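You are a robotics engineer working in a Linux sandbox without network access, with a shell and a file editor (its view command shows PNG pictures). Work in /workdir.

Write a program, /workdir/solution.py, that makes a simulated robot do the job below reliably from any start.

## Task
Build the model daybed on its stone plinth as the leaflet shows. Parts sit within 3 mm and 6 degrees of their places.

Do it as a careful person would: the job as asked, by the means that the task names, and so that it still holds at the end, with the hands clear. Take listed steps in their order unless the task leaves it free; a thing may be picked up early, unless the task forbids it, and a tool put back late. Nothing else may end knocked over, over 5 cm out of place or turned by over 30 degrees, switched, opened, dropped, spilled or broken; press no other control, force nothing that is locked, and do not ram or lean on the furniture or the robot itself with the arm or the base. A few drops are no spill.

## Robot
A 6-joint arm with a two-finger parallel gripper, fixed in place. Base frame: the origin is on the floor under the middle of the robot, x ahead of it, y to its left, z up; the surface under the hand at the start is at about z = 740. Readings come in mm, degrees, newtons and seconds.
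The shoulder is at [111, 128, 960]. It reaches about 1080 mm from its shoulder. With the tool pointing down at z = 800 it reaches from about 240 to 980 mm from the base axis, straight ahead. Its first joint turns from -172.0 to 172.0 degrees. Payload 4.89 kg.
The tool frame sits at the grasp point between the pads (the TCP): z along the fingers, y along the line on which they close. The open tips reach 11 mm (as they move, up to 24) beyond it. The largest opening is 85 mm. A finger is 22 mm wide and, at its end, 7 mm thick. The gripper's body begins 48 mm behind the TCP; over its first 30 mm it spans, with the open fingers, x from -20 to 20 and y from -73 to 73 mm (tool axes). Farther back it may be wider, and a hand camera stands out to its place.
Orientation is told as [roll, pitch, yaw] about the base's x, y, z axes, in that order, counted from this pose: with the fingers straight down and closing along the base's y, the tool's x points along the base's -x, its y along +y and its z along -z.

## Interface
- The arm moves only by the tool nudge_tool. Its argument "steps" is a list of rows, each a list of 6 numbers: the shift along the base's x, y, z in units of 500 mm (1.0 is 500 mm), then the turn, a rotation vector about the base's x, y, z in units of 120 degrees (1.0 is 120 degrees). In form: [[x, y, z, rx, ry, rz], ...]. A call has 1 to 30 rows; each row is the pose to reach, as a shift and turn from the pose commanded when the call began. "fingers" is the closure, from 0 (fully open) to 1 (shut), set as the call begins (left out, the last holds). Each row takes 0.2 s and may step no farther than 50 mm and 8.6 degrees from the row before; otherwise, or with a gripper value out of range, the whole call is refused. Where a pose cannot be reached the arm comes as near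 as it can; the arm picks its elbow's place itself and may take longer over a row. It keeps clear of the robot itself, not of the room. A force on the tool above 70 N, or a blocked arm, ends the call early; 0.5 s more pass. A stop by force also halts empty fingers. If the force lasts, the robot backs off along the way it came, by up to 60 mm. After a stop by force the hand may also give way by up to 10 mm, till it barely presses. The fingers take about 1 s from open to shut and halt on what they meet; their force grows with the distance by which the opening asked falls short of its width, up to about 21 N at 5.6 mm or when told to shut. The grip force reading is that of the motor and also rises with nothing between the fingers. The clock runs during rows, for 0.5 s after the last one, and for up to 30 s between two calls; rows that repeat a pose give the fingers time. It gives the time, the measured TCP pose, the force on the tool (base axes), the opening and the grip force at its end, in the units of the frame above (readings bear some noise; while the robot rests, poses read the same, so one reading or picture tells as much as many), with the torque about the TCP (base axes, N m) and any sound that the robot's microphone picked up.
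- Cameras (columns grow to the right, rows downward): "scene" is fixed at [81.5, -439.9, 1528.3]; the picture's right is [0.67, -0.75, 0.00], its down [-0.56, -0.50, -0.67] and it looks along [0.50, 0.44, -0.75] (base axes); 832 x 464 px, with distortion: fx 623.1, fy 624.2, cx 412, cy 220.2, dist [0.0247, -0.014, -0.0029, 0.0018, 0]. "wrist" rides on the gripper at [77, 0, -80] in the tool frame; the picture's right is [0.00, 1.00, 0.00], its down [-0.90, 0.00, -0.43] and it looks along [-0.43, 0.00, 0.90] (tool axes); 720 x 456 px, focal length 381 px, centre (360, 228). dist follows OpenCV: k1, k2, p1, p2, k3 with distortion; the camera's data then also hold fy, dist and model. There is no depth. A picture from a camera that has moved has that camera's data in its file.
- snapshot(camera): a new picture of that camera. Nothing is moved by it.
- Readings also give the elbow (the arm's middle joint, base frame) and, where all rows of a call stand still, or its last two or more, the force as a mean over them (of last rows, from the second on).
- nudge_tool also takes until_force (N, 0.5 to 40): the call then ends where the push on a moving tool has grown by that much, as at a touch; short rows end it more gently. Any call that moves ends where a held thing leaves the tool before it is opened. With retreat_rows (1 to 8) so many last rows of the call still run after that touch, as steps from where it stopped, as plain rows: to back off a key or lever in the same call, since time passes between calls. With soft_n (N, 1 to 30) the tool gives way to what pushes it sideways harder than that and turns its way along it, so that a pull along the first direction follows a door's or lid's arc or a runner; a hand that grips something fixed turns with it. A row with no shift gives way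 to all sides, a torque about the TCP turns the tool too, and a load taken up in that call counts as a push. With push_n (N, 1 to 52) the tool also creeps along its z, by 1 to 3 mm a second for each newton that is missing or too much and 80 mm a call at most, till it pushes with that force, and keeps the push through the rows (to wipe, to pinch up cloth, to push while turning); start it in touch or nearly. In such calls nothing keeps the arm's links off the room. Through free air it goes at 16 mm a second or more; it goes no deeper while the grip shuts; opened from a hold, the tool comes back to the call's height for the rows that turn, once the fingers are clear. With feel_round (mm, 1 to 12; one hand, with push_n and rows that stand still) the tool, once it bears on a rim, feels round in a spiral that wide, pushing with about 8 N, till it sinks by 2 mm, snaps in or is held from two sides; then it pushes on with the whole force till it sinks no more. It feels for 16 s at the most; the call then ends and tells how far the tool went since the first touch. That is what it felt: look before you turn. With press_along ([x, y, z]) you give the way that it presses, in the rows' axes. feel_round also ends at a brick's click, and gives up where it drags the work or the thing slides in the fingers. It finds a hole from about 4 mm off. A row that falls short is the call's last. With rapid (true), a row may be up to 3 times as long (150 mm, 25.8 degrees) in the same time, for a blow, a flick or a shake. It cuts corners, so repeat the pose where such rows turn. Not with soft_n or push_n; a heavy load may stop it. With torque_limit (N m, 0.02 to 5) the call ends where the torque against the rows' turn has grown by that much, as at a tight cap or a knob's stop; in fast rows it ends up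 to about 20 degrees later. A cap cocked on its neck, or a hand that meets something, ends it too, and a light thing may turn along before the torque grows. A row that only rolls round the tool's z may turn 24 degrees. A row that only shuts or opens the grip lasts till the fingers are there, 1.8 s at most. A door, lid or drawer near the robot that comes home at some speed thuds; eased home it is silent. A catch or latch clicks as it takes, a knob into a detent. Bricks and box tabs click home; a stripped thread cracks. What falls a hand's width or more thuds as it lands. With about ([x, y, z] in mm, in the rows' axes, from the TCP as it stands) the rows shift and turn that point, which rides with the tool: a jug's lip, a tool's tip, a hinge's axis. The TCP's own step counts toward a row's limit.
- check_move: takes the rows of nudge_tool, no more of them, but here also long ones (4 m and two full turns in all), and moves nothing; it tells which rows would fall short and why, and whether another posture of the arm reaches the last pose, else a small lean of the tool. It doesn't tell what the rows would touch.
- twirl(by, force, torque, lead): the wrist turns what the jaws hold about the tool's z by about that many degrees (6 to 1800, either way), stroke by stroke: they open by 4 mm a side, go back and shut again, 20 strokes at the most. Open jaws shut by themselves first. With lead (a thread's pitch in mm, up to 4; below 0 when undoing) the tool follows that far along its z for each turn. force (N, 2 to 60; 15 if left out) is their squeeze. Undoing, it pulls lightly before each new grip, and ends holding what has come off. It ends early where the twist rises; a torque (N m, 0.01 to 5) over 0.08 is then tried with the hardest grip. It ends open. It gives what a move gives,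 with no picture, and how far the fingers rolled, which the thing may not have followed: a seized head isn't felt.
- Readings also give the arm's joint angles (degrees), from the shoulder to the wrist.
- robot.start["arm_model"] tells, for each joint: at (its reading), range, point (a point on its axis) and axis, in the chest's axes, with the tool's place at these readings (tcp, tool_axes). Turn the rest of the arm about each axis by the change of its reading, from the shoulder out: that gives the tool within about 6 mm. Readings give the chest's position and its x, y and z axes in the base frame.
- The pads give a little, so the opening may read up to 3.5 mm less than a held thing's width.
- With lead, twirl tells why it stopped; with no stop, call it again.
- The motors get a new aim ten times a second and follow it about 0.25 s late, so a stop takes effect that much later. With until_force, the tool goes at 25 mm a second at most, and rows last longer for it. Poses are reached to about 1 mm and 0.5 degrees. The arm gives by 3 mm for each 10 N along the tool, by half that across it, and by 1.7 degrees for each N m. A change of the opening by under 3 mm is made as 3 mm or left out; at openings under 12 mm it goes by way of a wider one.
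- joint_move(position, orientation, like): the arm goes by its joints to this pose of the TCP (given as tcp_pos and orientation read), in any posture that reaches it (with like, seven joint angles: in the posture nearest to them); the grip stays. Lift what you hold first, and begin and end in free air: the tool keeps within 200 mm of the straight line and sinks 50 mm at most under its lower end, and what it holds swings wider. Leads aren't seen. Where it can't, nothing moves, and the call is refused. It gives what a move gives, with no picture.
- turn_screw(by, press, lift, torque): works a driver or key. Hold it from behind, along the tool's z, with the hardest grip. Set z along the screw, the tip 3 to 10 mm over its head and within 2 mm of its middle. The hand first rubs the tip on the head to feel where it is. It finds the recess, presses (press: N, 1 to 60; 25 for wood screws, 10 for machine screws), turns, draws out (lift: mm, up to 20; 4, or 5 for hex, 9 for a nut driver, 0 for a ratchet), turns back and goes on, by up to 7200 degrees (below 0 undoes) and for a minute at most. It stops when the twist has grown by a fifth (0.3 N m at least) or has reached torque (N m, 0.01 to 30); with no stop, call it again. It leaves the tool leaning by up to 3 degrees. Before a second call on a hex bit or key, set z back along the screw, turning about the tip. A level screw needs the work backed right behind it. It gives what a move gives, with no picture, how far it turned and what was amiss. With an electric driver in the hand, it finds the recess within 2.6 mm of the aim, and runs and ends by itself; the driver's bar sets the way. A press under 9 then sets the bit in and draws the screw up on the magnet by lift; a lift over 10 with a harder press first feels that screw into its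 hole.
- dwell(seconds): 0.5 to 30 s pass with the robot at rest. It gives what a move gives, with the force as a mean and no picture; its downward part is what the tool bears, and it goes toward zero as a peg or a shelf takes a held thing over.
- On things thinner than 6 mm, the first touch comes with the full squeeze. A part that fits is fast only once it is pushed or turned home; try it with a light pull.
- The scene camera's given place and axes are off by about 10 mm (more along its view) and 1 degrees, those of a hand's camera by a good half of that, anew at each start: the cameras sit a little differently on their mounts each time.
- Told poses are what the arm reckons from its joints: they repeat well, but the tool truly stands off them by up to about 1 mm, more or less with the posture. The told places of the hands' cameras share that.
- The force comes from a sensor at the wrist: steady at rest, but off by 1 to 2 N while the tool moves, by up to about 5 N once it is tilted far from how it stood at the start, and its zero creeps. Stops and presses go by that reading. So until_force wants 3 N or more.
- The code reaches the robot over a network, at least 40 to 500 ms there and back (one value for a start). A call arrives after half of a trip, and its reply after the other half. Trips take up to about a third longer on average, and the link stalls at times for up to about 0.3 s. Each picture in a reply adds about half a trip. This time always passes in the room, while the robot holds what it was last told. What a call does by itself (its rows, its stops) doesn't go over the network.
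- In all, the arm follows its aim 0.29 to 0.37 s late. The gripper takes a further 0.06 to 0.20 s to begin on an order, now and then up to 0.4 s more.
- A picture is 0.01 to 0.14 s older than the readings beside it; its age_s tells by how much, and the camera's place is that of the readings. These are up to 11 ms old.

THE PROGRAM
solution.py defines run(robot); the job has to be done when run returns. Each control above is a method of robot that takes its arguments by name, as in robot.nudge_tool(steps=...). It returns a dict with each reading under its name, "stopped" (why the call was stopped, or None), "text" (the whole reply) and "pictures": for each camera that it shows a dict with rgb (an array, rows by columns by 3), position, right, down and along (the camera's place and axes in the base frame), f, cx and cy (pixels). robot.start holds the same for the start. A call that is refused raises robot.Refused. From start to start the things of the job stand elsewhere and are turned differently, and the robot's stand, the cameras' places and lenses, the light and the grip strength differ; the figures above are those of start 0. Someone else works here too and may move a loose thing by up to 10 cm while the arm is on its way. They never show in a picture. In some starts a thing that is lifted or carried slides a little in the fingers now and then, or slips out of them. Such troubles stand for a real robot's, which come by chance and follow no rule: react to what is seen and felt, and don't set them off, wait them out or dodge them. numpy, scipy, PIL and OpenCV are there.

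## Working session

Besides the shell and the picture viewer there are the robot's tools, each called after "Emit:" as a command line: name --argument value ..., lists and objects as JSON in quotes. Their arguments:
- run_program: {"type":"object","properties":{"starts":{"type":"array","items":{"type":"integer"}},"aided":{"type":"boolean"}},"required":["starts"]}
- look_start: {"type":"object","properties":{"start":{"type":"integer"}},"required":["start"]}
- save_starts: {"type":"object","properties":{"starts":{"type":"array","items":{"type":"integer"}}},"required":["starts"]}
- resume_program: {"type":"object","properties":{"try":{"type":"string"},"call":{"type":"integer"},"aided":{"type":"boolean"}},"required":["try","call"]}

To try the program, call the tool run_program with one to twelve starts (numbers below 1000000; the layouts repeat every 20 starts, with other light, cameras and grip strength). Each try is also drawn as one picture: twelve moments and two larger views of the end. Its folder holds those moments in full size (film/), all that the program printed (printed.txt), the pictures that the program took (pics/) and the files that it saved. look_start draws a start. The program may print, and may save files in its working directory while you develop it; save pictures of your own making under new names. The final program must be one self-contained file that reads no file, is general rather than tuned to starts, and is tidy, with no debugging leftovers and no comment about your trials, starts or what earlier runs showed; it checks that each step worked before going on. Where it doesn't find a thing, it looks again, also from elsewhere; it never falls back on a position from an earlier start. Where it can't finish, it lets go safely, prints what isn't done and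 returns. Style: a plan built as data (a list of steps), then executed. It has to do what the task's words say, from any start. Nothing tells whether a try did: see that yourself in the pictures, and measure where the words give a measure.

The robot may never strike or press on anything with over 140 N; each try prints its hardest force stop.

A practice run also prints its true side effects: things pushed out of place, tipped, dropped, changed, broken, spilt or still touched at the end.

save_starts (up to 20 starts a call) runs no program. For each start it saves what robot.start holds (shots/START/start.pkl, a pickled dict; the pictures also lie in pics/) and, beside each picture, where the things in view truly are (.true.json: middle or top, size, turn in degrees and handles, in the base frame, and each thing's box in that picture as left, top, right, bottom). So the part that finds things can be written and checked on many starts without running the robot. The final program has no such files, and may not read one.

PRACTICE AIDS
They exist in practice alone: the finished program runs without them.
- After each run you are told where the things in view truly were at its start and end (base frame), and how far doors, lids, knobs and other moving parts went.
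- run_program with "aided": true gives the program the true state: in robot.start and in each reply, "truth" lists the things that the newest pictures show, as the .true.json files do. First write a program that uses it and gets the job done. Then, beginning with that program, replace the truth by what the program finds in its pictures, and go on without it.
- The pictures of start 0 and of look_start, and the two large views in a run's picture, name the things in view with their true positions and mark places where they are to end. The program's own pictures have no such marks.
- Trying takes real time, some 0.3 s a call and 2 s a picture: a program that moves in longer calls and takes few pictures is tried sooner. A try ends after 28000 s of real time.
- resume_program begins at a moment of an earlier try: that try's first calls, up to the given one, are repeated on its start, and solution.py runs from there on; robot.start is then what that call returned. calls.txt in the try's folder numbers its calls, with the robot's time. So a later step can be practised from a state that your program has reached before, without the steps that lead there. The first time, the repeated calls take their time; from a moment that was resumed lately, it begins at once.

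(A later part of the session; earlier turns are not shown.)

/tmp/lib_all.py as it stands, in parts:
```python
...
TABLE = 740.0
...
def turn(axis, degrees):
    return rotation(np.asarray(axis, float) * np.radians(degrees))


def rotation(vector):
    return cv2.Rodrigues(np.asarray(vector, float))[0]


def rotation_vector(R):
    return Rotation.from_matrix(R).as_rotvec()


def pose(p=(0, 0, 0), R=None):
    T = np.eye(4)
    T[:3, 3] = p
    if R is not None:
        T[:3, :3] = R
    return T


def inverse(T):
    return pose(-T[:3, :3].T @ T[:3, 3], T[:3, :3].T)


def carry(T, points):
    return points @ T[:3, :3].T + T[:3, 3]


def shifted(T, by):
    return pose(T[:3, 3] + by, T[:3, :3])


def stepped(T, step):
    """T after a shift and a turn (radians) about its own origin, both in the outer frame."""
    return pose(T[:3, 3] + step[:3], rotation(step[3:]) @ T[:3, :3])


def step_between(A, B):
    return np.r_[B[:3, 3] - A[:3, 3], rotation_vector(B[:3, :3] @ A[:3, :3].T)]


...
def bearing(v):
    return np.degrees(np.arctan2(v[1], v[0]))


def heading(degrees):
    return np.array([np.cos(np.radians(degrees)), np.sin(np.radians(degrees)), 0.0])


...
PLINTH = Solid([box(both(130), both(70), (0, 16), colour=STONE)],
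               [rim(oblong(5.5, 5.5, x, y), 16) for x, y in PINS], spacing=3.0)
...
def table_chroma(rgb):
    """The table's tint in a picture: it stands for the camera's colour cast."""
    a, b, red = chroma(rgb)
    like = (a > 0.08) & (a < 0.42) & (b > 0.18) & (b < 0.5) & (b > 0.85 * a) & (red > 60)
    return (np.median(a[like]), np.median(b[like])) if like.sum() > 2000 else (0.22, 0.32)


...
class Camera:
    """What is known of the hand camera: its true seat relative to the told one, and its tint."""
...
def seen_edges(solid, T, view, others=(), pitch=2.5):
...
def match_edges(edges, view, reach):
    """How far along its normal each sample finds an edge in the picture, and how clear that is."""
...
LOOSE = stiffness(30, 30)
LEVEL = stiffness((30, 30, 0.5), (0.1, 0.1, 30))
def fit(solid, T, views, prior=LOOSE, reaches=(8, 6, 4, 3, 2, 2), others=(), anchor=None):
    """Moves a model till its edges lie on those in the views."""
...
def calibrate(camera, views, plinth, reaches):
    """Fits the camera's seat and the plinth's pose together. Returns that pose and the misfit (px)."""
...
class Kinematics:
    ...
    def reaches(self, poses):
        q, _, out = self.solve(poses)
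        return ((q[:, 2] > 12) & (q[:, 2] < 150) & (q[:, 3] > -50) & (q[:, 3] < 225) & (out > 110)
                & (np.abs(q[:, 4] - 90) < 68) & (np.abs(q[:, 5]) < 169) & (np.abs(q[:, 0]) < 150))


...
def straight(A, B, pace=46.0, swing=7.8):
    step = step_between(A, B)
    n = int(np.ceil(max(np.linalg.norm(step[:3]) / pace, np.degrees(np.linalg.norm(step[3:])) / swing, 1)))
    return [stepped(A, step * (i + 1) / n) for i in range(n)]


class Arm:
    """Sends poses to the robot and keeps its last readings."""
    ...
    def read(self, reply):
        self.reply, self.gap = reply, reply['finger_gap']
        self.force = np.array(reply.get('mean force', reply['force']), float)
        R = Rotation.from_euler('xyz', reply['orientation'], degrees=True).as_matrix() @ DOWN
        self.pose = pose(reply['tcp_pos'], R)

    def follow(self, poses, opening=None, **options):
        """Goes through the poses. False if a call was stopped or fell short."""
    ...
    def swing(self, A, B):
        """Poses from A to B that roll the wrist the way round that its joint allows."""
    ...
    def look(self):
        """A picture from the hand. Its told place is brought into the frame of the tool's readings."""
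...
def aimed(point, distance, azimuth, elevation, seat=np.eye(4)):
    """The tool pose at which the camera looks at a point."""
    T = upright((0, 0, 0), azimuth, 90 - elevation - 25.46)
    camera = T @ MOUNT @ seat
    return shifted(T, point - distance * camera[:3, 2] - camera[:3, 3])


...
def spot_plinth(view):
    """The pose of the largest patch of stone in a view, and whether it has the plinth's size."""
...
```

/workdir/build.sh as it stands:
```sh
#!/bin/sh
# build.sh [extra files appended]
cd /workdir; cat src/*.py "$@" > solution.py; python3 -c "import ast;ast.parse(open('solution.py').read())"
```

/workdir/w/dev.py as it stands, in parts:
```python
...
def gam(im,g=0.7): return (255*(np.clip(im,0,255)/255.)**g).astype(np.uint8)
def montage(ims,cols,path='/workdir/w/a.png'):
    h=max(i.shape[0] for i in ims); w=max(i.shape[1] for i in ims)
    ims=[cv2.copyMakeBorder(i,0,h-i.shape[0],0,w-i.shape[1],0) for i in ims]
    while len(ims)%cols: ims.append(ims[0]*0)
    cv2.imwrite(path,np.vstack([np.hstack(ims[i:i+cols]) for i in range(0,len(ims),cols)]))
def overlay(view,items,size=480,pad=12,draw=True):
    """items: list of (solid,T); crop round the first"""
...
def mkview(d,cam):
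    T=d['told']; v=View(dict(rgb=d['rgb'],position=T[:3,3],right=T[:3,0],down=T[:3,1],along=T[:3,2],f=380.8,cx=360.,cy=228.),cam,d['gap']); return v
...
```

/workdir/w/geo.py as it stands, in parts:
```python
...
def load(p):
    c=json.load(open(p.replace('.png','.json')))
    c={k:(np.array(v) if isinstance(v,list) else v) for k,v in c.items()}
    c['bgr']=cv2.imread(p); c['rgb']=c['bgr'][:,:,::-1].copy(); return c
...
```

```bash
cd /workdir && cat > w/t.py <<'EOF'
exec(open('/workdir/w/dev.py').read())
for i in range(20):
    s=pickle.load(open(f'shots/{i}/start.pkl','rb'))
    tr=json.load(open(f'shots/{i}/pics/000_scene.true.json'))['things']
    p=s['pictures']['scene']; c=p['position']+p['along']*(TABLE-p['position'][2])/p['along'][2]
    b=[t for t in tr if 'backrest' in t['name']][0]; S=pose((*b['centre'][:2],TABLE),turn(Z,b['yaw']))
    print(i,c[:2].round(), 'rel plinth',(c-tr[0]['centre'])[:2].round(),'in station',carry(inverse(S),c)[:2].round(),'plinth',carry(inverse(S),np.array(tr[0]['centre']))[:2].round(),'tcp',carry(inverse(S),np.array(s['tcp_pos'])).round(), 'base',inverse(S)[:2,3].round())
EOF
python3 w/t.py
```

```text
0 [607.  29.] rel plinth [ 33. -52.] in station [  54. -198.] plinth [   2. -231.] tcp [ 167. -166.  341.] base [  83. -805.]
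1 [776. 176.] rel plinth [180.  37.] in station [   7. -179.] plinth [  44. -359.] tcp [  43. -375.  285.] base [ 183. -955.]
2 [533. 197.] rel plinth [-45.   6.] in station [ -14. -272.] plinth [  -8. -227.] tcp [-223. -431.  312.] base [ 183. -805.]
3 [620. 142.] rel plinth [ -6. -43.] in station [  41. -235.] plinth [  -2. -229.] tcp [-126. -553.  251.] base [ 183. -855.]
4 [617. -21.] rel plinth [  41. -118.] in station [ 104. -188.] plinth [ -14. -229.] tcp [ -43. -259.  300.] base [  83. -805.]
5 [687. -41.] rel plinth [  6. -29.] in station [  24. -218.] plinth [  -5. -224.] tcp [ 264. -342.  284.] base [ -17. -905.]
6 [766. 123.] rel plinth [ 91. -23.] in station [  10. -139.] plinth [ -13. -230.] tcp [ 391. -448.  256.] base [ 133. -905.]
7 [ 514. -525.] rel plinth [  6. -64.] in station [  40. -170.] plinth [  -1. -220.] tcp [ -88. -372.  346.] base [  33. -905.]
8 [755.  71.] rel plinth [230. -66.] in station [  62. -150.] plinth [  -4. -380.] tcp [ 445. -371.  324.] base [ 133. -905.]
9 [741. -21.] rel plinth [ 56. -54.] in station [  54. -164.] plinth [  -0. -220.] tcp [ -60. -328.  271.] base [  33. -905.]
10 [555.  16.] rel plinth [  37. -127.] in station [  67. -250.] plinth [ -60. -287.] tcp [-165. -302.  252.] base [  83. -805.]
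11 [732.  25.] rel plinth [ 69. -10.] in station [   8. -223.] plinth [  -2. -292.] tcp [ -15. -396.  303.] base [  33. -955.]
12 [681. 180.] rel plinth [35. -0.] in station [   3. -174.] plinth [   3. -209.] tcp [ -81. -321.  330.] base [ 183. -855.]
13 [ 540. -496.] rel plinth [ 100. -110.] in station [   2. -172.] plinth [  -6. -321.] tcp [ 463. -441.  291.] base [  33. -905.]
14 [689. -30.] rel plinth [ 56. -82.] in station [  63. -166.] plinth [ -19. -222.] tcp [-173. -334.  310.] base [  33. -855.]
15 [702. 151.] rel plinth [ 90. -31.] in station [  32. -203.] plinth [   1. -293.] tcp [ 325. -346.  310.] base [ 183. -905.]
16 [679.  97.] rel plinth [107. -66.] in station [  86. -126.] plinth [  20. -233.] tcp [ 337. -301.  321.] base [ 183. -805.]
17 [797.  12.] rel plinth [ 64. -16.] in station [  21. -158.] plinth [   5. -222.] tcp [ 487. -563.  281.] base [  33. -955.]
18 [ 492. -518.] rel plinth [  25. -154.] in station [  51. -191.] plinth [ -40. -317.] tcp [ 271. -371.  310.] base [  33. -905.]
19 [731.  49.] rel plinth [103.  14.] in station [ -16. -124.] plinth [  -2. -227.] tcp [ 273. -390.  312.] base [  33. -855.]
```

```bash
cd /workdir && cat > w/exp_head.py <<'EOF'
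import pickle
class Rec:
    def __init__(s,A): s.A=A; s.L=[]
    def snap(s,tag):
        v=s.A.look(); s.L.append((tag,dict(png=cv2.imencode('.png',v.rgb)[1],told=v.told,gap=v.gap))); return v
    def go(s,T,h=930,**kw):
        A=s.A; a=A.aim
        a2=shifted(a,Z*max(0,h-a[2,3])); b=shifted(T,Z*max(0,h-T[2,3]))
        path=(straight(a,a2) if a2[2,3]>a[2,3] else [])+A.swing(a2,b)+(straight(b,T) if b[2,3]>T[2,3] else [])+[T]
        ok=A.follow(path,**kw)
        if not ok: print('short',T[:3,3].round(),A.pose[:3,3],A.reply['joint angles'],A.reply['text'][-200:])
        return ok
    def view(s,c,d,az,el,tag,**kw):
        for e in range(el,30,-5):
            T=aimed(np.array(c,float),d,az,e)
            if s.A.kin.reaches(T[None])[0]:
                s.go(T,**kw); return s.snap(tag)
        print('unreach',c,d,az,el)
    def save(s): pickle.dump(s.L,open('log.pkl','wb'))
EOF
cat > w/e2.py <<'EOF'
def run(robot):
    A=Arm(robot); R=Rec(A)
    truth={}
    p=robot.start['pictures']['scene']; c=p['position']+p['along']*(TABLE-p['position'][2])/p['along'][2]
    c=c-80*heading(bearing(c))
    v=R.view(c,450,bearing(c),85,'over',opening=0)
    P,whole=spot_plinth(v); print('first',P[:3,3],bearing(P[:3,0]),whole)
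    v=R.view(P[:3,3],380,bearing(P[:3,3]),80,'over')
    P,whole=spot_plinth(v); print('second',P[:3,3],bearing(P[:3,0]),whole)
    b=bearing(P[:3,3]); views=[v]
    for az,el,d in ((-100,65,270),(-60,85,250),(0,50,290),(20,88,240),(90,60,270),(120,85,250)):
        v=R.view(P[:3,3]+16*Z,d,b+az,el,'cal',h=860)
        if v: views.append(v)
    P,r=calibrate(A.camera,views,P,(20,14,10,8,4,3,2,2))
    print('cal',P[:3,3],bearing(P[:3,0]),A.camera.seat[:3,3],r,'t',A.reply['t'])
    tr=robot.start['truth']
    if isinstance(tr,dict): tr=tr['things']
    print(tr[0])
    b=[t for t in tr if 'backrest' in t['name']][0]; S=pose((*b['centre'][:2],TABLE),turn(Z,b['yaw']))
    rows=[[(x,-370) for x in (-330,-165,0,165,330)],[(x,-220) for x in (330,165,0,-165,-330)],[(-330,60)]+[(x,-70) for x in (-330,-165,0,165,330)]+[(330,60)]]
    for x,y in sum(rows,[]):
        R.view(carry(S,np.array([x,y,0.])),380,b['yaw']+90,85 if y<0 else 75,'survey',h=980)
    print('t',A.reply['t'])
    R.L.append(('S',S)); R.L.append(('P',P)); R.L.append(('truth',tr))
    R.save()
EOF
./build.sh w/exp_head.py w/e2.py
```

```text
(no output)
```

Emit:
run_program --starts '[0,1,4,7]' --aided true

```text
start 0: the program ran to its end; ended at 77 s after 50 calls; force stops 0; side effects: none; picture: runs/009_start0/film.png
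truly, at the start (base frame, mm): stone plinth middle [574.0, 81.0, 748.0], turned -91.0 degrees; model leg middle [697.0, -79.0, 770.0], turned 59.0 degrees; model leg middle [596.0, -344.0, 770.0], turned -73.0 degrees; model leg middle [818.0, -234.0, 770.0], turned -10.0 degrees; model leg middle [423.0, 185.0, 770.0], turned -143.0 degrees; short apron middle [561.0, -242.0, 751.0], turned -1.0 degrees; long apron middle [700.0, 83.0, 756.0], turned -90.0 degrees; short apron middle [815.0, -142.0, 761.0], turned -90.0 degrees; long apron middle [750.0, 83.0, 756.0], turned -90.0 degrees; seat frame middle [604.0, 307.0, 746.0], turned -5.0 degrees; yellow model pad middle [653.0, 415.0, 746.0], turned 3.0 degrees; red model pad middle [608.0, 500.0, 746.0], turned 1.0 degrees; model backrest middle [805.0, 83.0, 764.0], turned -90.0 degrees; model armrest middle [555.0, -166.0, 760.0], turned 0.0 degrees; model armrest middle [555.0, -212.0, 760.0], turned 0.0 degrees; model bolster middle [676.0, -182.0, 747.0], turned -48.0 degrees
truly, at the end (base frame, mm): stone plinth middle [574.0, 81.0, 748.0], turned -91.0 degrees; model leg middle [697.0, -79.0, 770.0], turned 59.0 degrees; model leg middle [596.0, -344.0, 770.0], turned -73.0 degrees; model leg middle [818.0, -234.0, 770.0], turned -10.0 degrees; model leg middle [423.0, 185.0, 770.0], turned -143.0 degrees; short apron middle [561.0, -242.0, 751.0], turned -1.0 degrees; long apron middle [700.0, 83.0, 756.0], turned -90.0 degrees; short apron middle [815.0, -142.0, 761.0], turned -90.0 degrees; long apron middle [750.0, 83.0, 756.0], turned -90.0 degrees; seat frame middle [604.0, 307.0, 746.0], turned -5.0 degrees; model backrest middle [805.0, 83.0, 764.0], turned -90.0 degrees; model armrest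 middle [555.0, -166.0, 760.0], turned 0.0 degrees; model armrest middle [555.0, -212.0, 760.0], turned 0.0 degrees; model bolster middle [676.0, -182.0, 747.0], turned -48.0 degrees; model cushion middle [655.0, -274.0, 747.0], turned 158.0 degrees; model bolster middle [454.0, -273.0, 747.0], turned 123.0 degrees
first [568.69213867  83.18506622 740.        ] 88.91908264160156 True
second [569.24279785  84.11125183 740.        ] 88.93909454345703 True
cal [573.41428623  80.77785896 739.78842129] 88.61606047135925 [-6.70949494e-03 -8.76751791e-03 -1.03368142e+01] 0.2212855685921839 t 27.1
{'name': 'stone plinth', 'centre': [574.0, 81.0, 748.0], 'size': [260.0, 140.0, 16.0], 'yaw': -91.0, 'tilt': 0, 'foot_top_z': [740.0, 756.0]}
t 75.8

start 1: the program ran to its end; ended at 70 s after 50 calls; force stops 0; side effects: none; picture: runs/009_start1/film.png
truly, at the start (base frame, mm): stone plinth middle [596.0, 139.0, 748.0], turned 26.0 degrees; model leg middle [559.0, 306.0, 770.0], turned -171.0 degrees; model leg middle [860.0, -20.0, 770.0], turned 58.0 degrees; model leg middle [696.0, -210.0, 770.0], turned -64.0 degrees; model leg middle [678.0, -153.0, 770.0], turned -178.0 degrees; short apron middle [916.0, -129.0, 756.0], turned -125.0 degrees; long apron middle [850.0, 183.0, 756.0], turned -90.0 degrees; short apron middle [1035.0, -145.0, 751.0], turned -68.0 degrees; long apron middle [900.0, 183.0, 756.0], turned -90.0 degrees; seat frame middle [805.0, 405.0, 746.0], turned 6.0 degrees; yellow model pad middle [847.0, 529.0, 746.0], turned 0.0 degrees; red model pad middle [745.0, 594.0, 746.0], turned 6.0 degrees; model backrest middle [955.0, 183.0, 764.0], turned -90.0 degrees; model armrest middle [705.0, -66.0, 760.0], turned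 0.0 degrees; model armrest middle [705.0, -112.0, 760.0], turned 0.0 degrees; model bolster middle [934.0, -210.0, 747.0], turned -88.0 degrees
truly, at the end (base frame, mm): stone plinth middle [596.0, 139.0, 748.0], turned 26.0 degrees; model leg middle [559.0, 306.0, 770.0], turned -171.0 degrees; model leg middle [860.0, -20.0, 770.0], turned 58.0 degrees; model leg middle [696.0, -210.0, 770.0], turned -64.0 degrees; model leg middle [678.0, -153.0, 770.0], turned -178.0 degrees; short apron middle [916.0, -129.0, 756.0], turned -125.0 degrees; long apron middle [850.0, 183.0, 756.0], turned -90.0 degrees; short apron middle [1035.0, -145.0, 751.0], turned -68.0 degrees; long apron middle [900.0, 183.0, 756.0], turned -90.0 degrees; seat frame middle [805.0, 405.0, 746.0], turned 6.0 degrees; yellow model pad middle [847.0, 529.0, 746.0], turned 0.0 degrees; red model pad middle [745.0, 594.0, 746.0], turned 6.0 degrees; model backrest middle [955.0, 183.0, 764.0], turned -90.0 degrees; model armrest middle [705.0, -66.0, 760.0], turned 0.0 degrees; model armrest middle [705.0, -112.0, 760.0], turned 0.0 degrees; model bolster middle [934.0, -210.0, 747.0], turned -88.0 degrees
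first [591.15307617 141.28372192 740.        ] 25.82098960876465 True
second [588.6796875  141.97019958 740.        ] 26.13100242614746 True
cal [595.4259494  139.45139933 747.42966405] 28.088805536147223 [ -5.76886269   2.14340731 -15.89075954] 0.55053293699968 t 24.9
{'name': 'stone plinth', 'centre': [596.0, 139.0, 748.0], 'size': [260.0, 140.0, 16.0], 'yaw': 26.0, 'tilt': 0, 'foot_top_z': [740.0, 756.0]}
t 69.2

start 4: the program ran to its end; ended at 67 s after 50 calls; force stops 0; side effects: none; picture: runs/009_start4/film.png
truly, at the start (base frame, mm): stone plinth middle [576.0, 97.0, 748.0], turned -91.0 degrees; model leg middle [475.0, -84.0, 770.0], turned -109.0 degrees; model leg middle [452.0, 41.0, 770.0], turned -37.0 degrees; model leg middle [781.0, -151.0, 773.0], turned -158.0 degrees; model leg middle [732.0, -94.0, 757.0], turned 2.0 degrees; short apron middle [778.0, -248.0, 749.0], turned 129.0 degrees; long apron middle [700.0, 83.0, 756.0], turned -90.0 degrees; short apron middle [876.0, -246.0, 751.0], turned -81.0 degrees; long apron middle [750.0, 83.0, 756.0], turned -90.0 degrees; seat frame middle [609.0, 314.0, 746.0], turned -1.0 degrees; yellow model pad middle [550.0, 416.0, 746.0], turned 3.0 degrees; red model pad middle [558.0, 485.0, 746.0], turned -1.0 degrees; model backrest middle [805.0, 83.0, 764.0], turned -90.0 degrees; model armrest middle [555.0, -166.0, 760.0], turned 0.0 degrees; model armrest middle [555.0, -212.0, 760.0], turned 0.0 degrees; model bolster middle [742.0, -58.0, 747.0], turned -89.0 degrees
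truly, at the end (base frame, mm): stone plinth middle [576.0, 97.0, 748.0], turned -91.0 degrees; model leg middle [475.0, -84.0, 770.0], turned -109.0 degrees; model leg middle [452.0, 41.0, 770.0], turned -37.0 degrees; model leg middle [781.0, -151.0, 773.0], turned -158.0 degrees; model leg middle [732.0, -94.0, 757.0], turned 2.0 degrees; short apron middle [778.0, -248.0, 749.0], turned 129.0 degrees; long apron middle [700.0, 83.0, 756.0], turned -90.0 degrees; short apron middle [876.0, -246.0, 751.0], turned -81.0 degrees; long apron middle [750.0, 83.0, 756.0], turned -90.0 degrees; seat frame middle [609.0, 314.0, 746.0], turned -1.0 degrees; yellow model pad middle [550.0, 416.0, 746.0], turned 3.0 degrees; red model pad middle [558.0, 485.0, 746.0], turned -1.0 degrees; model backrest middle [805.0, 83.0, 764.0], turned -90.0 degrees; model armrest middle [555.0, -166.0, 760.0], turned 0.0 degrees; model armrest middle [555.0, -212.0, 760.0], turned 0.0 degrees; model bolster middle [742.0, -58.0, 747.0], turned -89.0 degrees
first [566.49438477 103.98418427 740.        ] 88.78113555908203 True
second [564.26690674 103.47634888 740.        ] 88.66777801513672 True
cal [575.8366394   96.54447005 739.51701373] 88.99506686280695 [-5.69674333  6.25240181 -1.59468177] 0.24602736493131552 t 24.3
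{'name': 'stone plinth', 'centre': [576.0, 97.0, 748.0], 'size': [260.0, 140.0, 16.0], 'yaw': -91.0, 'tilt': 0, 'foot_top_z': [740.0, 756.0]}
t 66.8

start 7: the program ran to its end; ended at 73 s after 50 calls; force stops 0; side effects: none; picture: runs/009_start7/film.png
truly, at the start (base frame, mm): stone plinth middle [508.0, -461.0, 748.0], turned -135.0 degrees; model leg middle [270.0, -776.0, 770.0], turned 33.0 degrees; model leg middle [564.0, -832.0, 770.0], turned 30.0 degrees; model leg middle [304.0, -807.0, 770.0], turned 115.0 degrees; model leg middle [423.0, -399.0, 770.0], turned -43.0 degrees; short apron middle [468.0, -914.0, 751.0], turned -158.0 degrees; long apron middle [369.0, -300.0, 751.0], turned -173.0 degrees; short apron middle [433.0, -749.0, 754.0], turned 39.0 degrees; long apron middle [624.0, -578.0, 756.0], turned -135.0 degrees; seat frame middle [698.0, -359.0, 746.0], turned -45.0 degrees; yellow model pad middle [722.0, -208.0, 746.0], turned 128.0 degrees; red model pad middle [833.0, -209.0, 746.0], turned -39.0 degrees; model backrest middle [663.0, -617.0, 764.0], turned -135.0 degrees; model armrest middle [310.0, -616.0, 760.0], turned -45.0 degrees; model armrest middle [278.0, -648.0, 760.0], turned -45.0 degrees; model bolster middle [205.0, -490.0, 747.0], turned -74.0 degrees
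truly, at the end (base frame, mm): stone plinth middle [508.0, -461.0, 748.0], turned -135.0 degrees; model leg middle [270.0, -776.0, 770.0], turned 33.0 degrees; model leg middle [564.0, -832.0, 770.0], turned 30.0 degrees; model leg middle [304.0, -807.0, 770.0], turned 115.0 degrees; model leg middle [423.0, -399.0, 770.0], turned -43.0 degrees; short apron middle [468.0, -914.0, 751.0], turned -158.0 degrees; long apron middle [369.0, -300.0, 751.0], turned -173.0 degrees; short apron middle [433.0, -749.0, 754.0], turned 39.0 degrees; long apron middle [624.0, -578.0, 756.0], turned -135.0 degrees; seat frame middle [698.0, -359.0, 746.0], turned -45.0 degrees; yellow model pad middle [722.0, -208.0, 746.0], turned 128.0 degrees; red model pad middle [833.0, -209.0, 746.0], turned -39.0 degrees; model backrest middle [663.0, -617.0, 764.0], turned -135.0 degrees; model armrest middle [310.0, -616.0, 760.0], turned -45.0 degrees; model armrest middle [278.0, -648.0, 760.0], turned -45.0 degrees; model bolster middle [205.0, -490.0, 747.0], turned -74.0 degrees
first [ 513.36590576 -459.57287598  740.        ] 44.25593948364257 True
second [ 511.87878418 -458.96615601  740.        ] 44.46453857421875 True
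cal [ 507.95115472 -461.69398612  740.07877725] 45.187977831063435 [-0.915921   -3.15747391  9.4324139 ] 0.2028711914703326 t 26.6
{'name': 'stone plinth', 'centre': [508.0, -461.0, 748.0], 'size': [260.0, 140.0, 16.0], 'yaw': -135.0, 'tilt': 0, 'foot_top_z': [740.0, 756.0]}
t 72.7
```

```bash
cd /workdir && cat >> w/dev.py <<'EOF'
def loadlog(pat):
    L=pickle.load(open(sorted(glob.glob(f'/workdir/runs/{pat}/log.pkl'))[-1],'rb')); D={}; cam=None
    for t,d in L:
        if isinstance(d,dict) and 'png' in d:
            d['rgb']=cv2.imdecode(d['png'],1)
            cam=cam or Camera(table_chroma(d['rgb']))
            D.setdefault(t,[]).append(mkview(d,cam))
        else: D[t]=d
    return D,cam
EOF
cat > w/t.py <<'EOF'
exec(open('/workdir/w/dev.py').read())
D,cam=loadlog('009_start1')
V=D['over'][1:]+D['cal']
for v in V:
    T,w=spot_plinth(v); print(T[:2,3],bearing(T[:3,0]),w)
P=spot_plinth(V[0])[0]
ims=[]
for v in V[1:]:
    ims.append(cv2.resize(np.hstack([gam(v.rgb[:,:,::-1]),(v.colours[...,[2,1,0]]*255*v.free[...,None]).astype(np.uint8)]),None,fx=.6,fy=.6))
montage(ims,2)
for r in (20,14,10,8,4,3,2,2):
    P,e=calibrate(cam,V,P,(r,)); print(r,P[:3,3],bearing(P[:3,0]),cam.seat[:3,3],np.degrees(rotation_vector(cam.seat[:3,:3])),e)
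EOF
python3 w/t.py
```

```text
[588.68 141.97] 26.13100242614746 True
[655.  172.5] 116.56505012512207 False
[594.   145.75] 26.565050125122074 True
[587.92 141.82] 26.003345489501953 True
[572.1  132.06] 26.188108444213864 False
[592.45 133.54] 25.866357803344727 True
[648.1  159.15] 115.86635780334473 False
20 [595.26 139.42 744.54] 26.094005782942354 [ -6.     0.99 -13.33] [-0.84  0.34 -0.02] 4.201623515685302
14 [595.61 139.39 745.13] 26.307361132423175 [ -7.09   0.53 -14.31] [-1.    0.51 -0.18] 1.1818371712143503
10 [595.63 139.38 745.25] 26.35482835147376 [ -7.21   0.37 -14.42] [-1.03  0.53 -0.22] 1.1482576645051543
8 [595.64 139.38 745.4 ] 26.43612384855607 [ -7.21   0.44 -14.51] [-1.02  0.53 -0.31] 1.105632731297216
4 [595.63 139.51 745.82] 27.111295642094877 [ -6.65   1.34 -14.58] [-0.85  0.46 -1.04] 1.1782609774963346
3 [595.51 139.48 746.76] 27.730927908262164 [ -6.24   1.81 -15.37] [-0.77  0.41 -1.69] 1.197908129160596
2 [595.44 139.44 747.33] 28.004957286055998 [ -5.82   2.11 -15.82] [-0.71  0.35 -1.98] 0.5876767151066057
2 [595.43 139.45 747.43] 28.080617933697408 [ -5.78   2.14 -15.89] [-0.71  0.34 -2.06] 0.55178869645356
```

View /workdir/w/a.png

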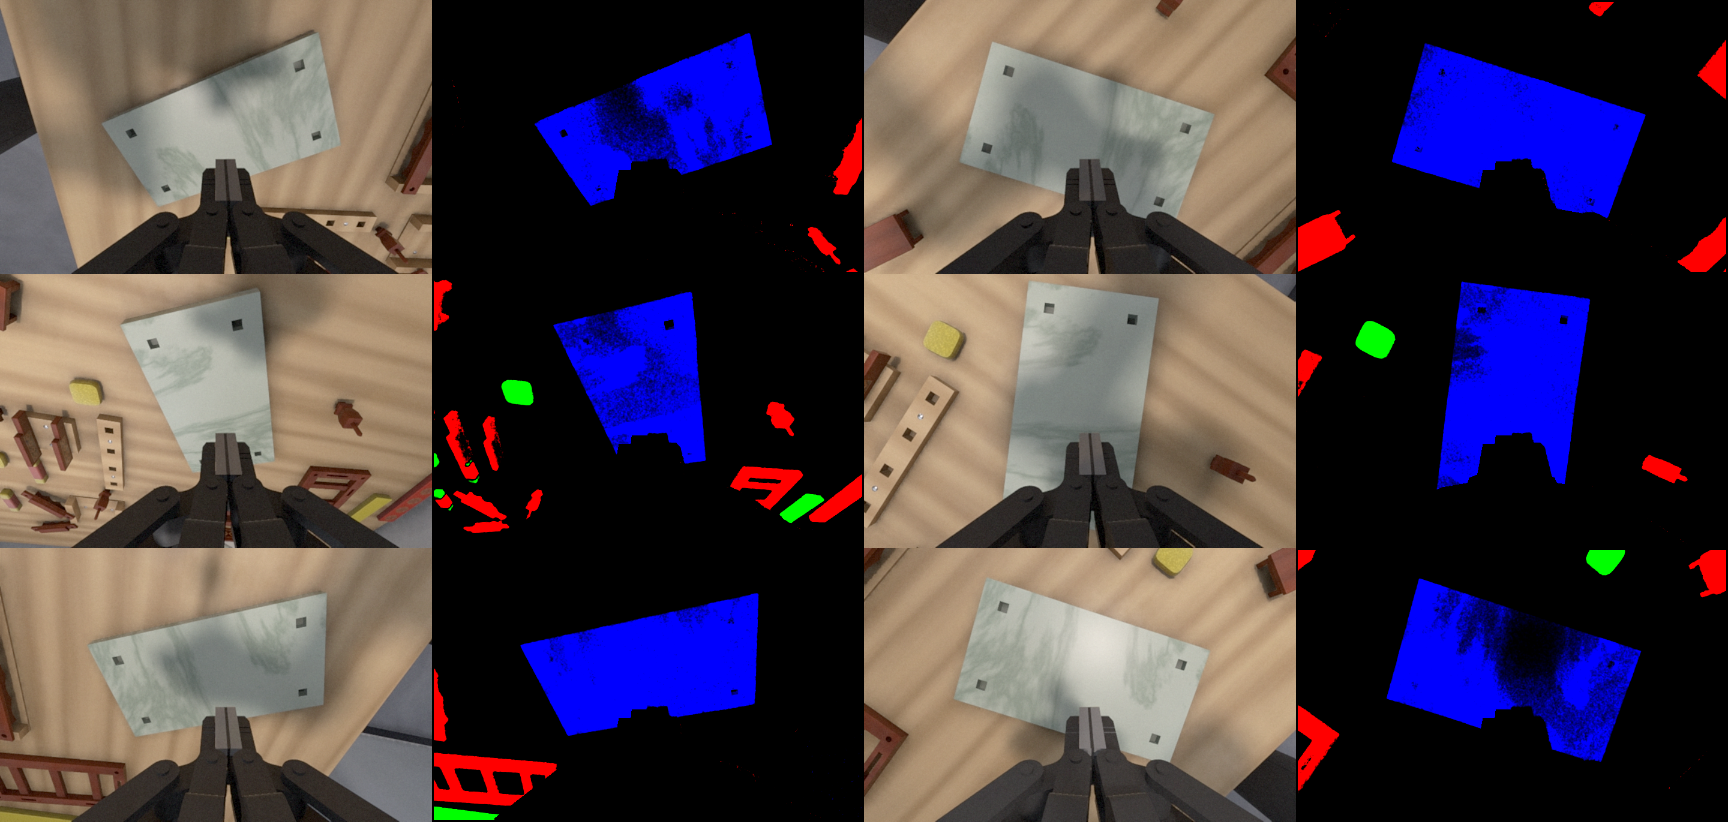

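```bash
cd /workdir && cat > w/t.py <<'EOF'
exec(open('/workdir/w/dev.py').read())
D,cam=loadlog('009_start1')
V=D['over'][1:]+D['cal']
P=spot_plinth(V[0])[0]
P,e=calibrate(cam,V,P,(20,14,10,8))
ims=[]
for v in V:
    T=fit(PLINTH,P,[v],LEVEL,(8,6,4,3,2,2)); e=seen_edges(PLINTH,T,v); f,w=match_edges(e,v,2)
    print(step_between(P,T)[:3],np.degrees(step_between(P,T)[5]),np.sqrt(np.average(f**2,weights=w)))
for v in V[1:]: ims.append(overlay(v,[(PLINTH,P)],size=560))
montage(ims,3)
EOF
python3 w/t.py; cat runs/009_start1/calls.txt | head -18 | cut -c1-200; cat runs/009_start1/pics/00[46]_wrist.json
```

```text
[0.43 0.2  0.11] 0.053307277614892574 0.3125755705407851
[ 0.48 -0.5   0.01] -0.010289370512695893 0.555118240799166
[-0.41 -0.29  0.42] -0.03140195881392418 0.27902934869273227
[-0.    0.49 -0.41] -0.08820297966133354 0.4580190202620496
[ 0.19 -0.33  0.15] -0.0005218740354196112 0.40388518321673056
[-0.66  0.63  0.14] -0.007869183940341348 0.48293069378947867
[0.23 0.14 0.68] -0.04885953256605107 0.39055306605369783
1 1.9 s nudge_tool
2 2.1 s snapshot
3 4.2 s nudge_tool
4 4.5 s snapshot
5 8.7 s nudge_tool
6 8.9 s snapshot
7 11.6 s nudge_tool
8 11.8 s snapshot
9 15.3 s nudge_tool
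10 15.6 s snapshot
11 18.5 s nudge_tool
12 18.7 s snapshot
13 22.1 s nudge_tool
14 22.4 s snapshot
15 24.9 s nudge_tool
16 25.1 s snapshot
17 31.8 s nudge_tool
18 32.0 s snapshot
{"position": [527.7, 126.7, 1112.6], "right": [-0.2299, 0.9732, 0.0003], "down": [0.9587, 0.2264, 0.1725], "along": [0.1678, 0.04, -0.9851], "f": 380.8, "cx": 360.0, "cy": 228.0, "age_s": 0.089}
```

```bash
cd /workdir && cat > w/t.py <<'EOF'
exec(open('/workdir/w/dev.py').read())
from scipy.optimize import least_squares
for st in (0,1,4,7):
  D,cam=loadlog(f'009_start{st}')
  V=D['over'][1:]+D['cal']
  P=spot_plinth(V[0])[0]
  P,e=calibrate(cam,V,P,(20,14,10,8))
  obs=[]
  for v in V:
    T=fit(PLINTH,P,[v],LOOSE,(8,6,4,3,2,2)); e=seen_edges(PLINTH,T,v); f,w=match_edges(e,v,2)
    k=w>0.3
    obs.append((v,carry(inverse(T),e.points)[k],(e.uv+f[:,None]*e.normal)[k],e.normal[k]))
  def res(x,free):
    y=np.zeros(17); y[free]=x
    T=stepped(P,y[:6]); seat=pose(y[6:9],rotation(y[9:12])); out=[]
    for v,p,uv,n in obs:
        l=carry(inverse(v.told@seat)@T,p); q=l[:,:2]/l[:,2:]; r2=(q**2).sum(1)[:,None]
        out.append(((q*(1+y[15]*r2)*380.8*(1+y[12])*(1,1+y[16])+v.centre+y[13:15]-uv)*n).sum(1))
    return np.concatenate(out)
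  print('start',st)
  for name,extra in (('base',[]),('zoom',[12]),('k1',[15]),('zoom k1',[12,15]),('pp',[13,14]),('all',[12,13,14,15,16])):
    free=list(range(12))+extra
    s=least_squares(res,np.zeros(len(free)),args=(free,),loss='soft_l1',f_scale=0.4,x_scale='jac')
    T=stepped(P,s.x[:6])
    print('  ',name,round(np.sqrt(np.mean(s.fun**2)),3),T[:3,3],round(bearing(T[:3,0]),2),s.x[6:9],np.degrees(s.x[9:12]),np.round(s.x[12:]*100,2))
EOF
python3 w/t.py
```

```text
start 0
   base 0.228 [573.42  80.79 739.78] 88.62 [  0.01   0.02 -10.32] [-0.5  -0.46  0.29] []
   zoom 0.228 [573.42  80.79 739.79] 88.62 [  0.01   0.01 -10.27] [-0.5  -0.46  0.29] [-0.02]
   k1 0.227 [573.42  80.78 739.78] 88.62 [  0.01   0.02 -10.23] [-0.5  -0.46  0.29] [-0.15]
   zoom k1 0.227 [573.42  80.78 739.79] 88.62 [  0.01   0.01 -10.07] [-0.5  -0.46  0.29] [-0.06 -0.19]
   pp 0.223 [573.43  80.78 739.77] 88.63 [  0.06   0.01 -10.25] [-0.42 -0.4   0.28] [ 51.85 -56.  ]
   all 0.222 [573.43  80.78 739.8 ] 88.64 [ 0.07 -0.03 -9.75] [-0.39 -0.41  0.28] [ -0.19  47.34 -86.2   -0.07   0.02]
start 1
   base 0.935 [595.69 139.41 745.51] 26.74 [ -6.95   0.94 -14.45] [-0.92  0.49 -0.61] []
   zoom 0.926 [595.67 139.39 745.66] 26.66 [ -6.9    0.8  -12.81] [-0.96  0.48 -0.53] [-0.68]
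   k1 0.928 [595.68 139.4  745.5 ] 26.7 [ -6.99   0.99 -14.72] [-0.91  0.5  -0.57] [0.46]
   zoom k1 0.925 [595.67 139.39 745.66] 26.66 [ -6.91   0.81 -12.92] [-0.95  0.48 -0.53] [-0.66  0.09]
   pp 0.899 [595.73 139.41 745.34] 27.01 [ -7.17  -0.23 -13.93] [-0.53  0.76 -0.9 ] [ 157.   -451.45]
   all 0.802 [595.58 139.28 745.66] 26.76 [-7.46 -0.54 -9.54] [-0.49  0.92 -0.6 ] [  -1.71  241.05 -559.31    0.34   -0.6 ]
start 4
   base 0.247 [575.83  96.53 739.47] 88.98 [-5.7   6.3  -1.54] [-0.49 -0.27 -0.2 ] []
   zoom 0.247 [575.83  96.53 739.47] 88.98 [-5.7   6.3  -1.56] [-0.49 -0.27 -0.2 ] [0.01]
   k1 0.247 [575.83  96.53 739.47] 88.98 [-5.7   6.3  -1.52] [-0.49 -0.27 -0.2 ] [-0.03]
   zoom k1 0.247 [575.83  96.53 739.47] 88.98 [-5.7   6.3  -1.52] [-0.49 -0.27 -0.2 ] [-0.   -0.03]
   pp 0.242 [575.84  96.52 739.47] 88.98 [-5.64  6.3  -1.49] [-0.43 -0.21 -0.19] [ 56.66 -38.76]
   all 0.233 [575.83  96.51 739.5 ] 88.97 [-5.6   6.16 -1.28] [-0.32 -0.23 -0.2 ] [  -0.15   45.43 -132.04    0.17    0.17]
start 7
   base 0.2 [ 507.95 -461.69  740.08] 45.16 [-0.85 -3.14  9.44] [-0.26 -0.36 -0.41] []
   zoom 0.199 [ 507.95 -461.69  740.1 ] 45.16 [-0.84 -3.13  9.68] [-0.25 -0.36 -0.41] [-0.11]
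   k1 0.2 [ 507.95 -461.69  740.08] 45.16 [-0.84 -3.14  9.4 ] [-0.25 -0.36 -0.41] [0.06]
   zoom k1 0.199 [ 507.95 -461.69  740.1 ] 45.16 [-0.84 -3.13  9.68] [-0.25 -0.36 -0.41] [-0.11  0.01]
   pp 0.197 [ 507.95 -461.69  740.08] 45.15 [-0.81 -3.11  9.41] [-0.31 -0.34 -0.4 ] [19.44 42.69]
   all 0.197 [ 507.95 -461.69  740.09] 45.15 [-0.82 -3.08  9.56] [-0.3  -0.34 -0.4 ] [-0.06 20.02 42.72 -0.   -0.02]
```

```bash
cd /workdir && cat > w/t.py <<'EOF'
exec(open('/workdir/w/dev.py').read())
for st in (1,4):
  D,cam=loadlog(f'009_start{st}')
  V=D['over']+D['cal']+D['survey']
  fs=sorted(glob.glob(f'runs/009_start{st}/pics/*_wrist.json'))[1:]
  print(len(fs),len(V))
  for f,v in list(zip(fs,V))[:12]:
    j=json.load(open(f)); print(f[-15:],np.array(j['position'])-v.told[:3,3],j['age_s'],j['f'],j['cx'],j['cy'],[k for k in j if k not in ('position','right','down','along','f','cx','cy','age_s')], v.gap)
D,cam=loadlog('009_start1')
V=D['over'][1:]+D['cal']
P=spot_plinth(V[0])[0]
P,e=calibrate(cam,V,P,(20,14,10,8))
montage([overlay(v,[(PLINTH,P)],size=800) for v in (V[1],V[3],V[4],V[5])],2)
EOF
python3 w/t.py
```

```text
25 25
/002_wrist.json [ 0.54  0.61 -1.83] 0.091 380.8 360.0 228.0 [] 0.0
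/004_wrist.json [ 0.55  0.88 -1.73] 0.089 380.8 360.0 228.0 [] 0.0
/007_wrist.json [ 0.61  0.63 -1.96] 0.088 380.8 360.0 228.0 [] 0.0
/009_wrist.json [ 0.67  0.76 -1.89] 0.091 380.8 360.0 228.0 [] 0.0
/012_wrist.json [ 0.49  0.77 -1.78] 0.072 380.8 360.0 228.0 [] 0.0
/014_wrist.json [ 0.62  0.97 -2.1 ] 0.075 380.8 360.0 228.0 [] 0.0
/017_wrist.json [ 0.48  0.75 -1.9 ] 0.072 380.8 360.0 228.0 [] 0.0
/019_wrist.json [ 0.44  0.71 -2.22] 0.076 380.8 360.0 228.0 [] 0.0
/022_wrist.json [ 0.51  0.77 -1.89] 0.099 380.8 360.0 228.0 [] 0.0
/024_wrist.json [ 0.39  0.77 -2.11] 0.091 380.8 360.0 228.0 [] 0.0
/026_wrist.json [ 0.33  0.75 -1.95] 0.09 380.8 360.0 228.0 [] 0.0
/029_wrist.json [ 0.53  0.71 -2.01] 0.076 380.8 360.0 228.0 [] 0.0
25 25
/002_wrist.json [-0.67  0.21 -2.08] 0.1 380.8 360.0 228.0 [] 0.0
/004_wrist.json [-0.48  0.09 -1.82] 0.08 380.8 360.0 228.0 [] 0.0
/007_wrist.json [-0.62  0.26 -1.83] 0.091 380.8 360.0 228.0 [] 0.0
/009_wrist.json [-0.56  0.34 -1.78] 0.103 380.8 360.0 228.0 [] 0.0
/012_wrist.json [-0.44  0.35 -1.82] 0.095 380.8 360.0 228.0 [] 0.0
/014_wrist.json [-0.68  0.19 -1.74] 0.104 380.8 360.0 228.0 [] 0.0
/017_wrist.json [-0.54  0.35 -1.86] 0.106 380.8 360.0 228.0 [] 0.0
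/019_wrist.json [-0.78  0.45 -1.74] 0.088 380.8 360.0 228.0 [] 0.0
/022_wrist.json [-0.52  0.46 -1.88] 0.09 380.8 360.0 228.0 [] 0.0
/024_wrist.json [-0.56  0.55 -1.83] 0.097 380.8 360.0 228.0 [] 0.0
/026_wrist.json [-0.48  0.37 -1.97] 0.084 380.8 360.0 228.0 [] 0.0
/029_wrist.json [-0.59  0.39 -1.88] 0.081 380.8 360.0 228.0 [] 0.0
```

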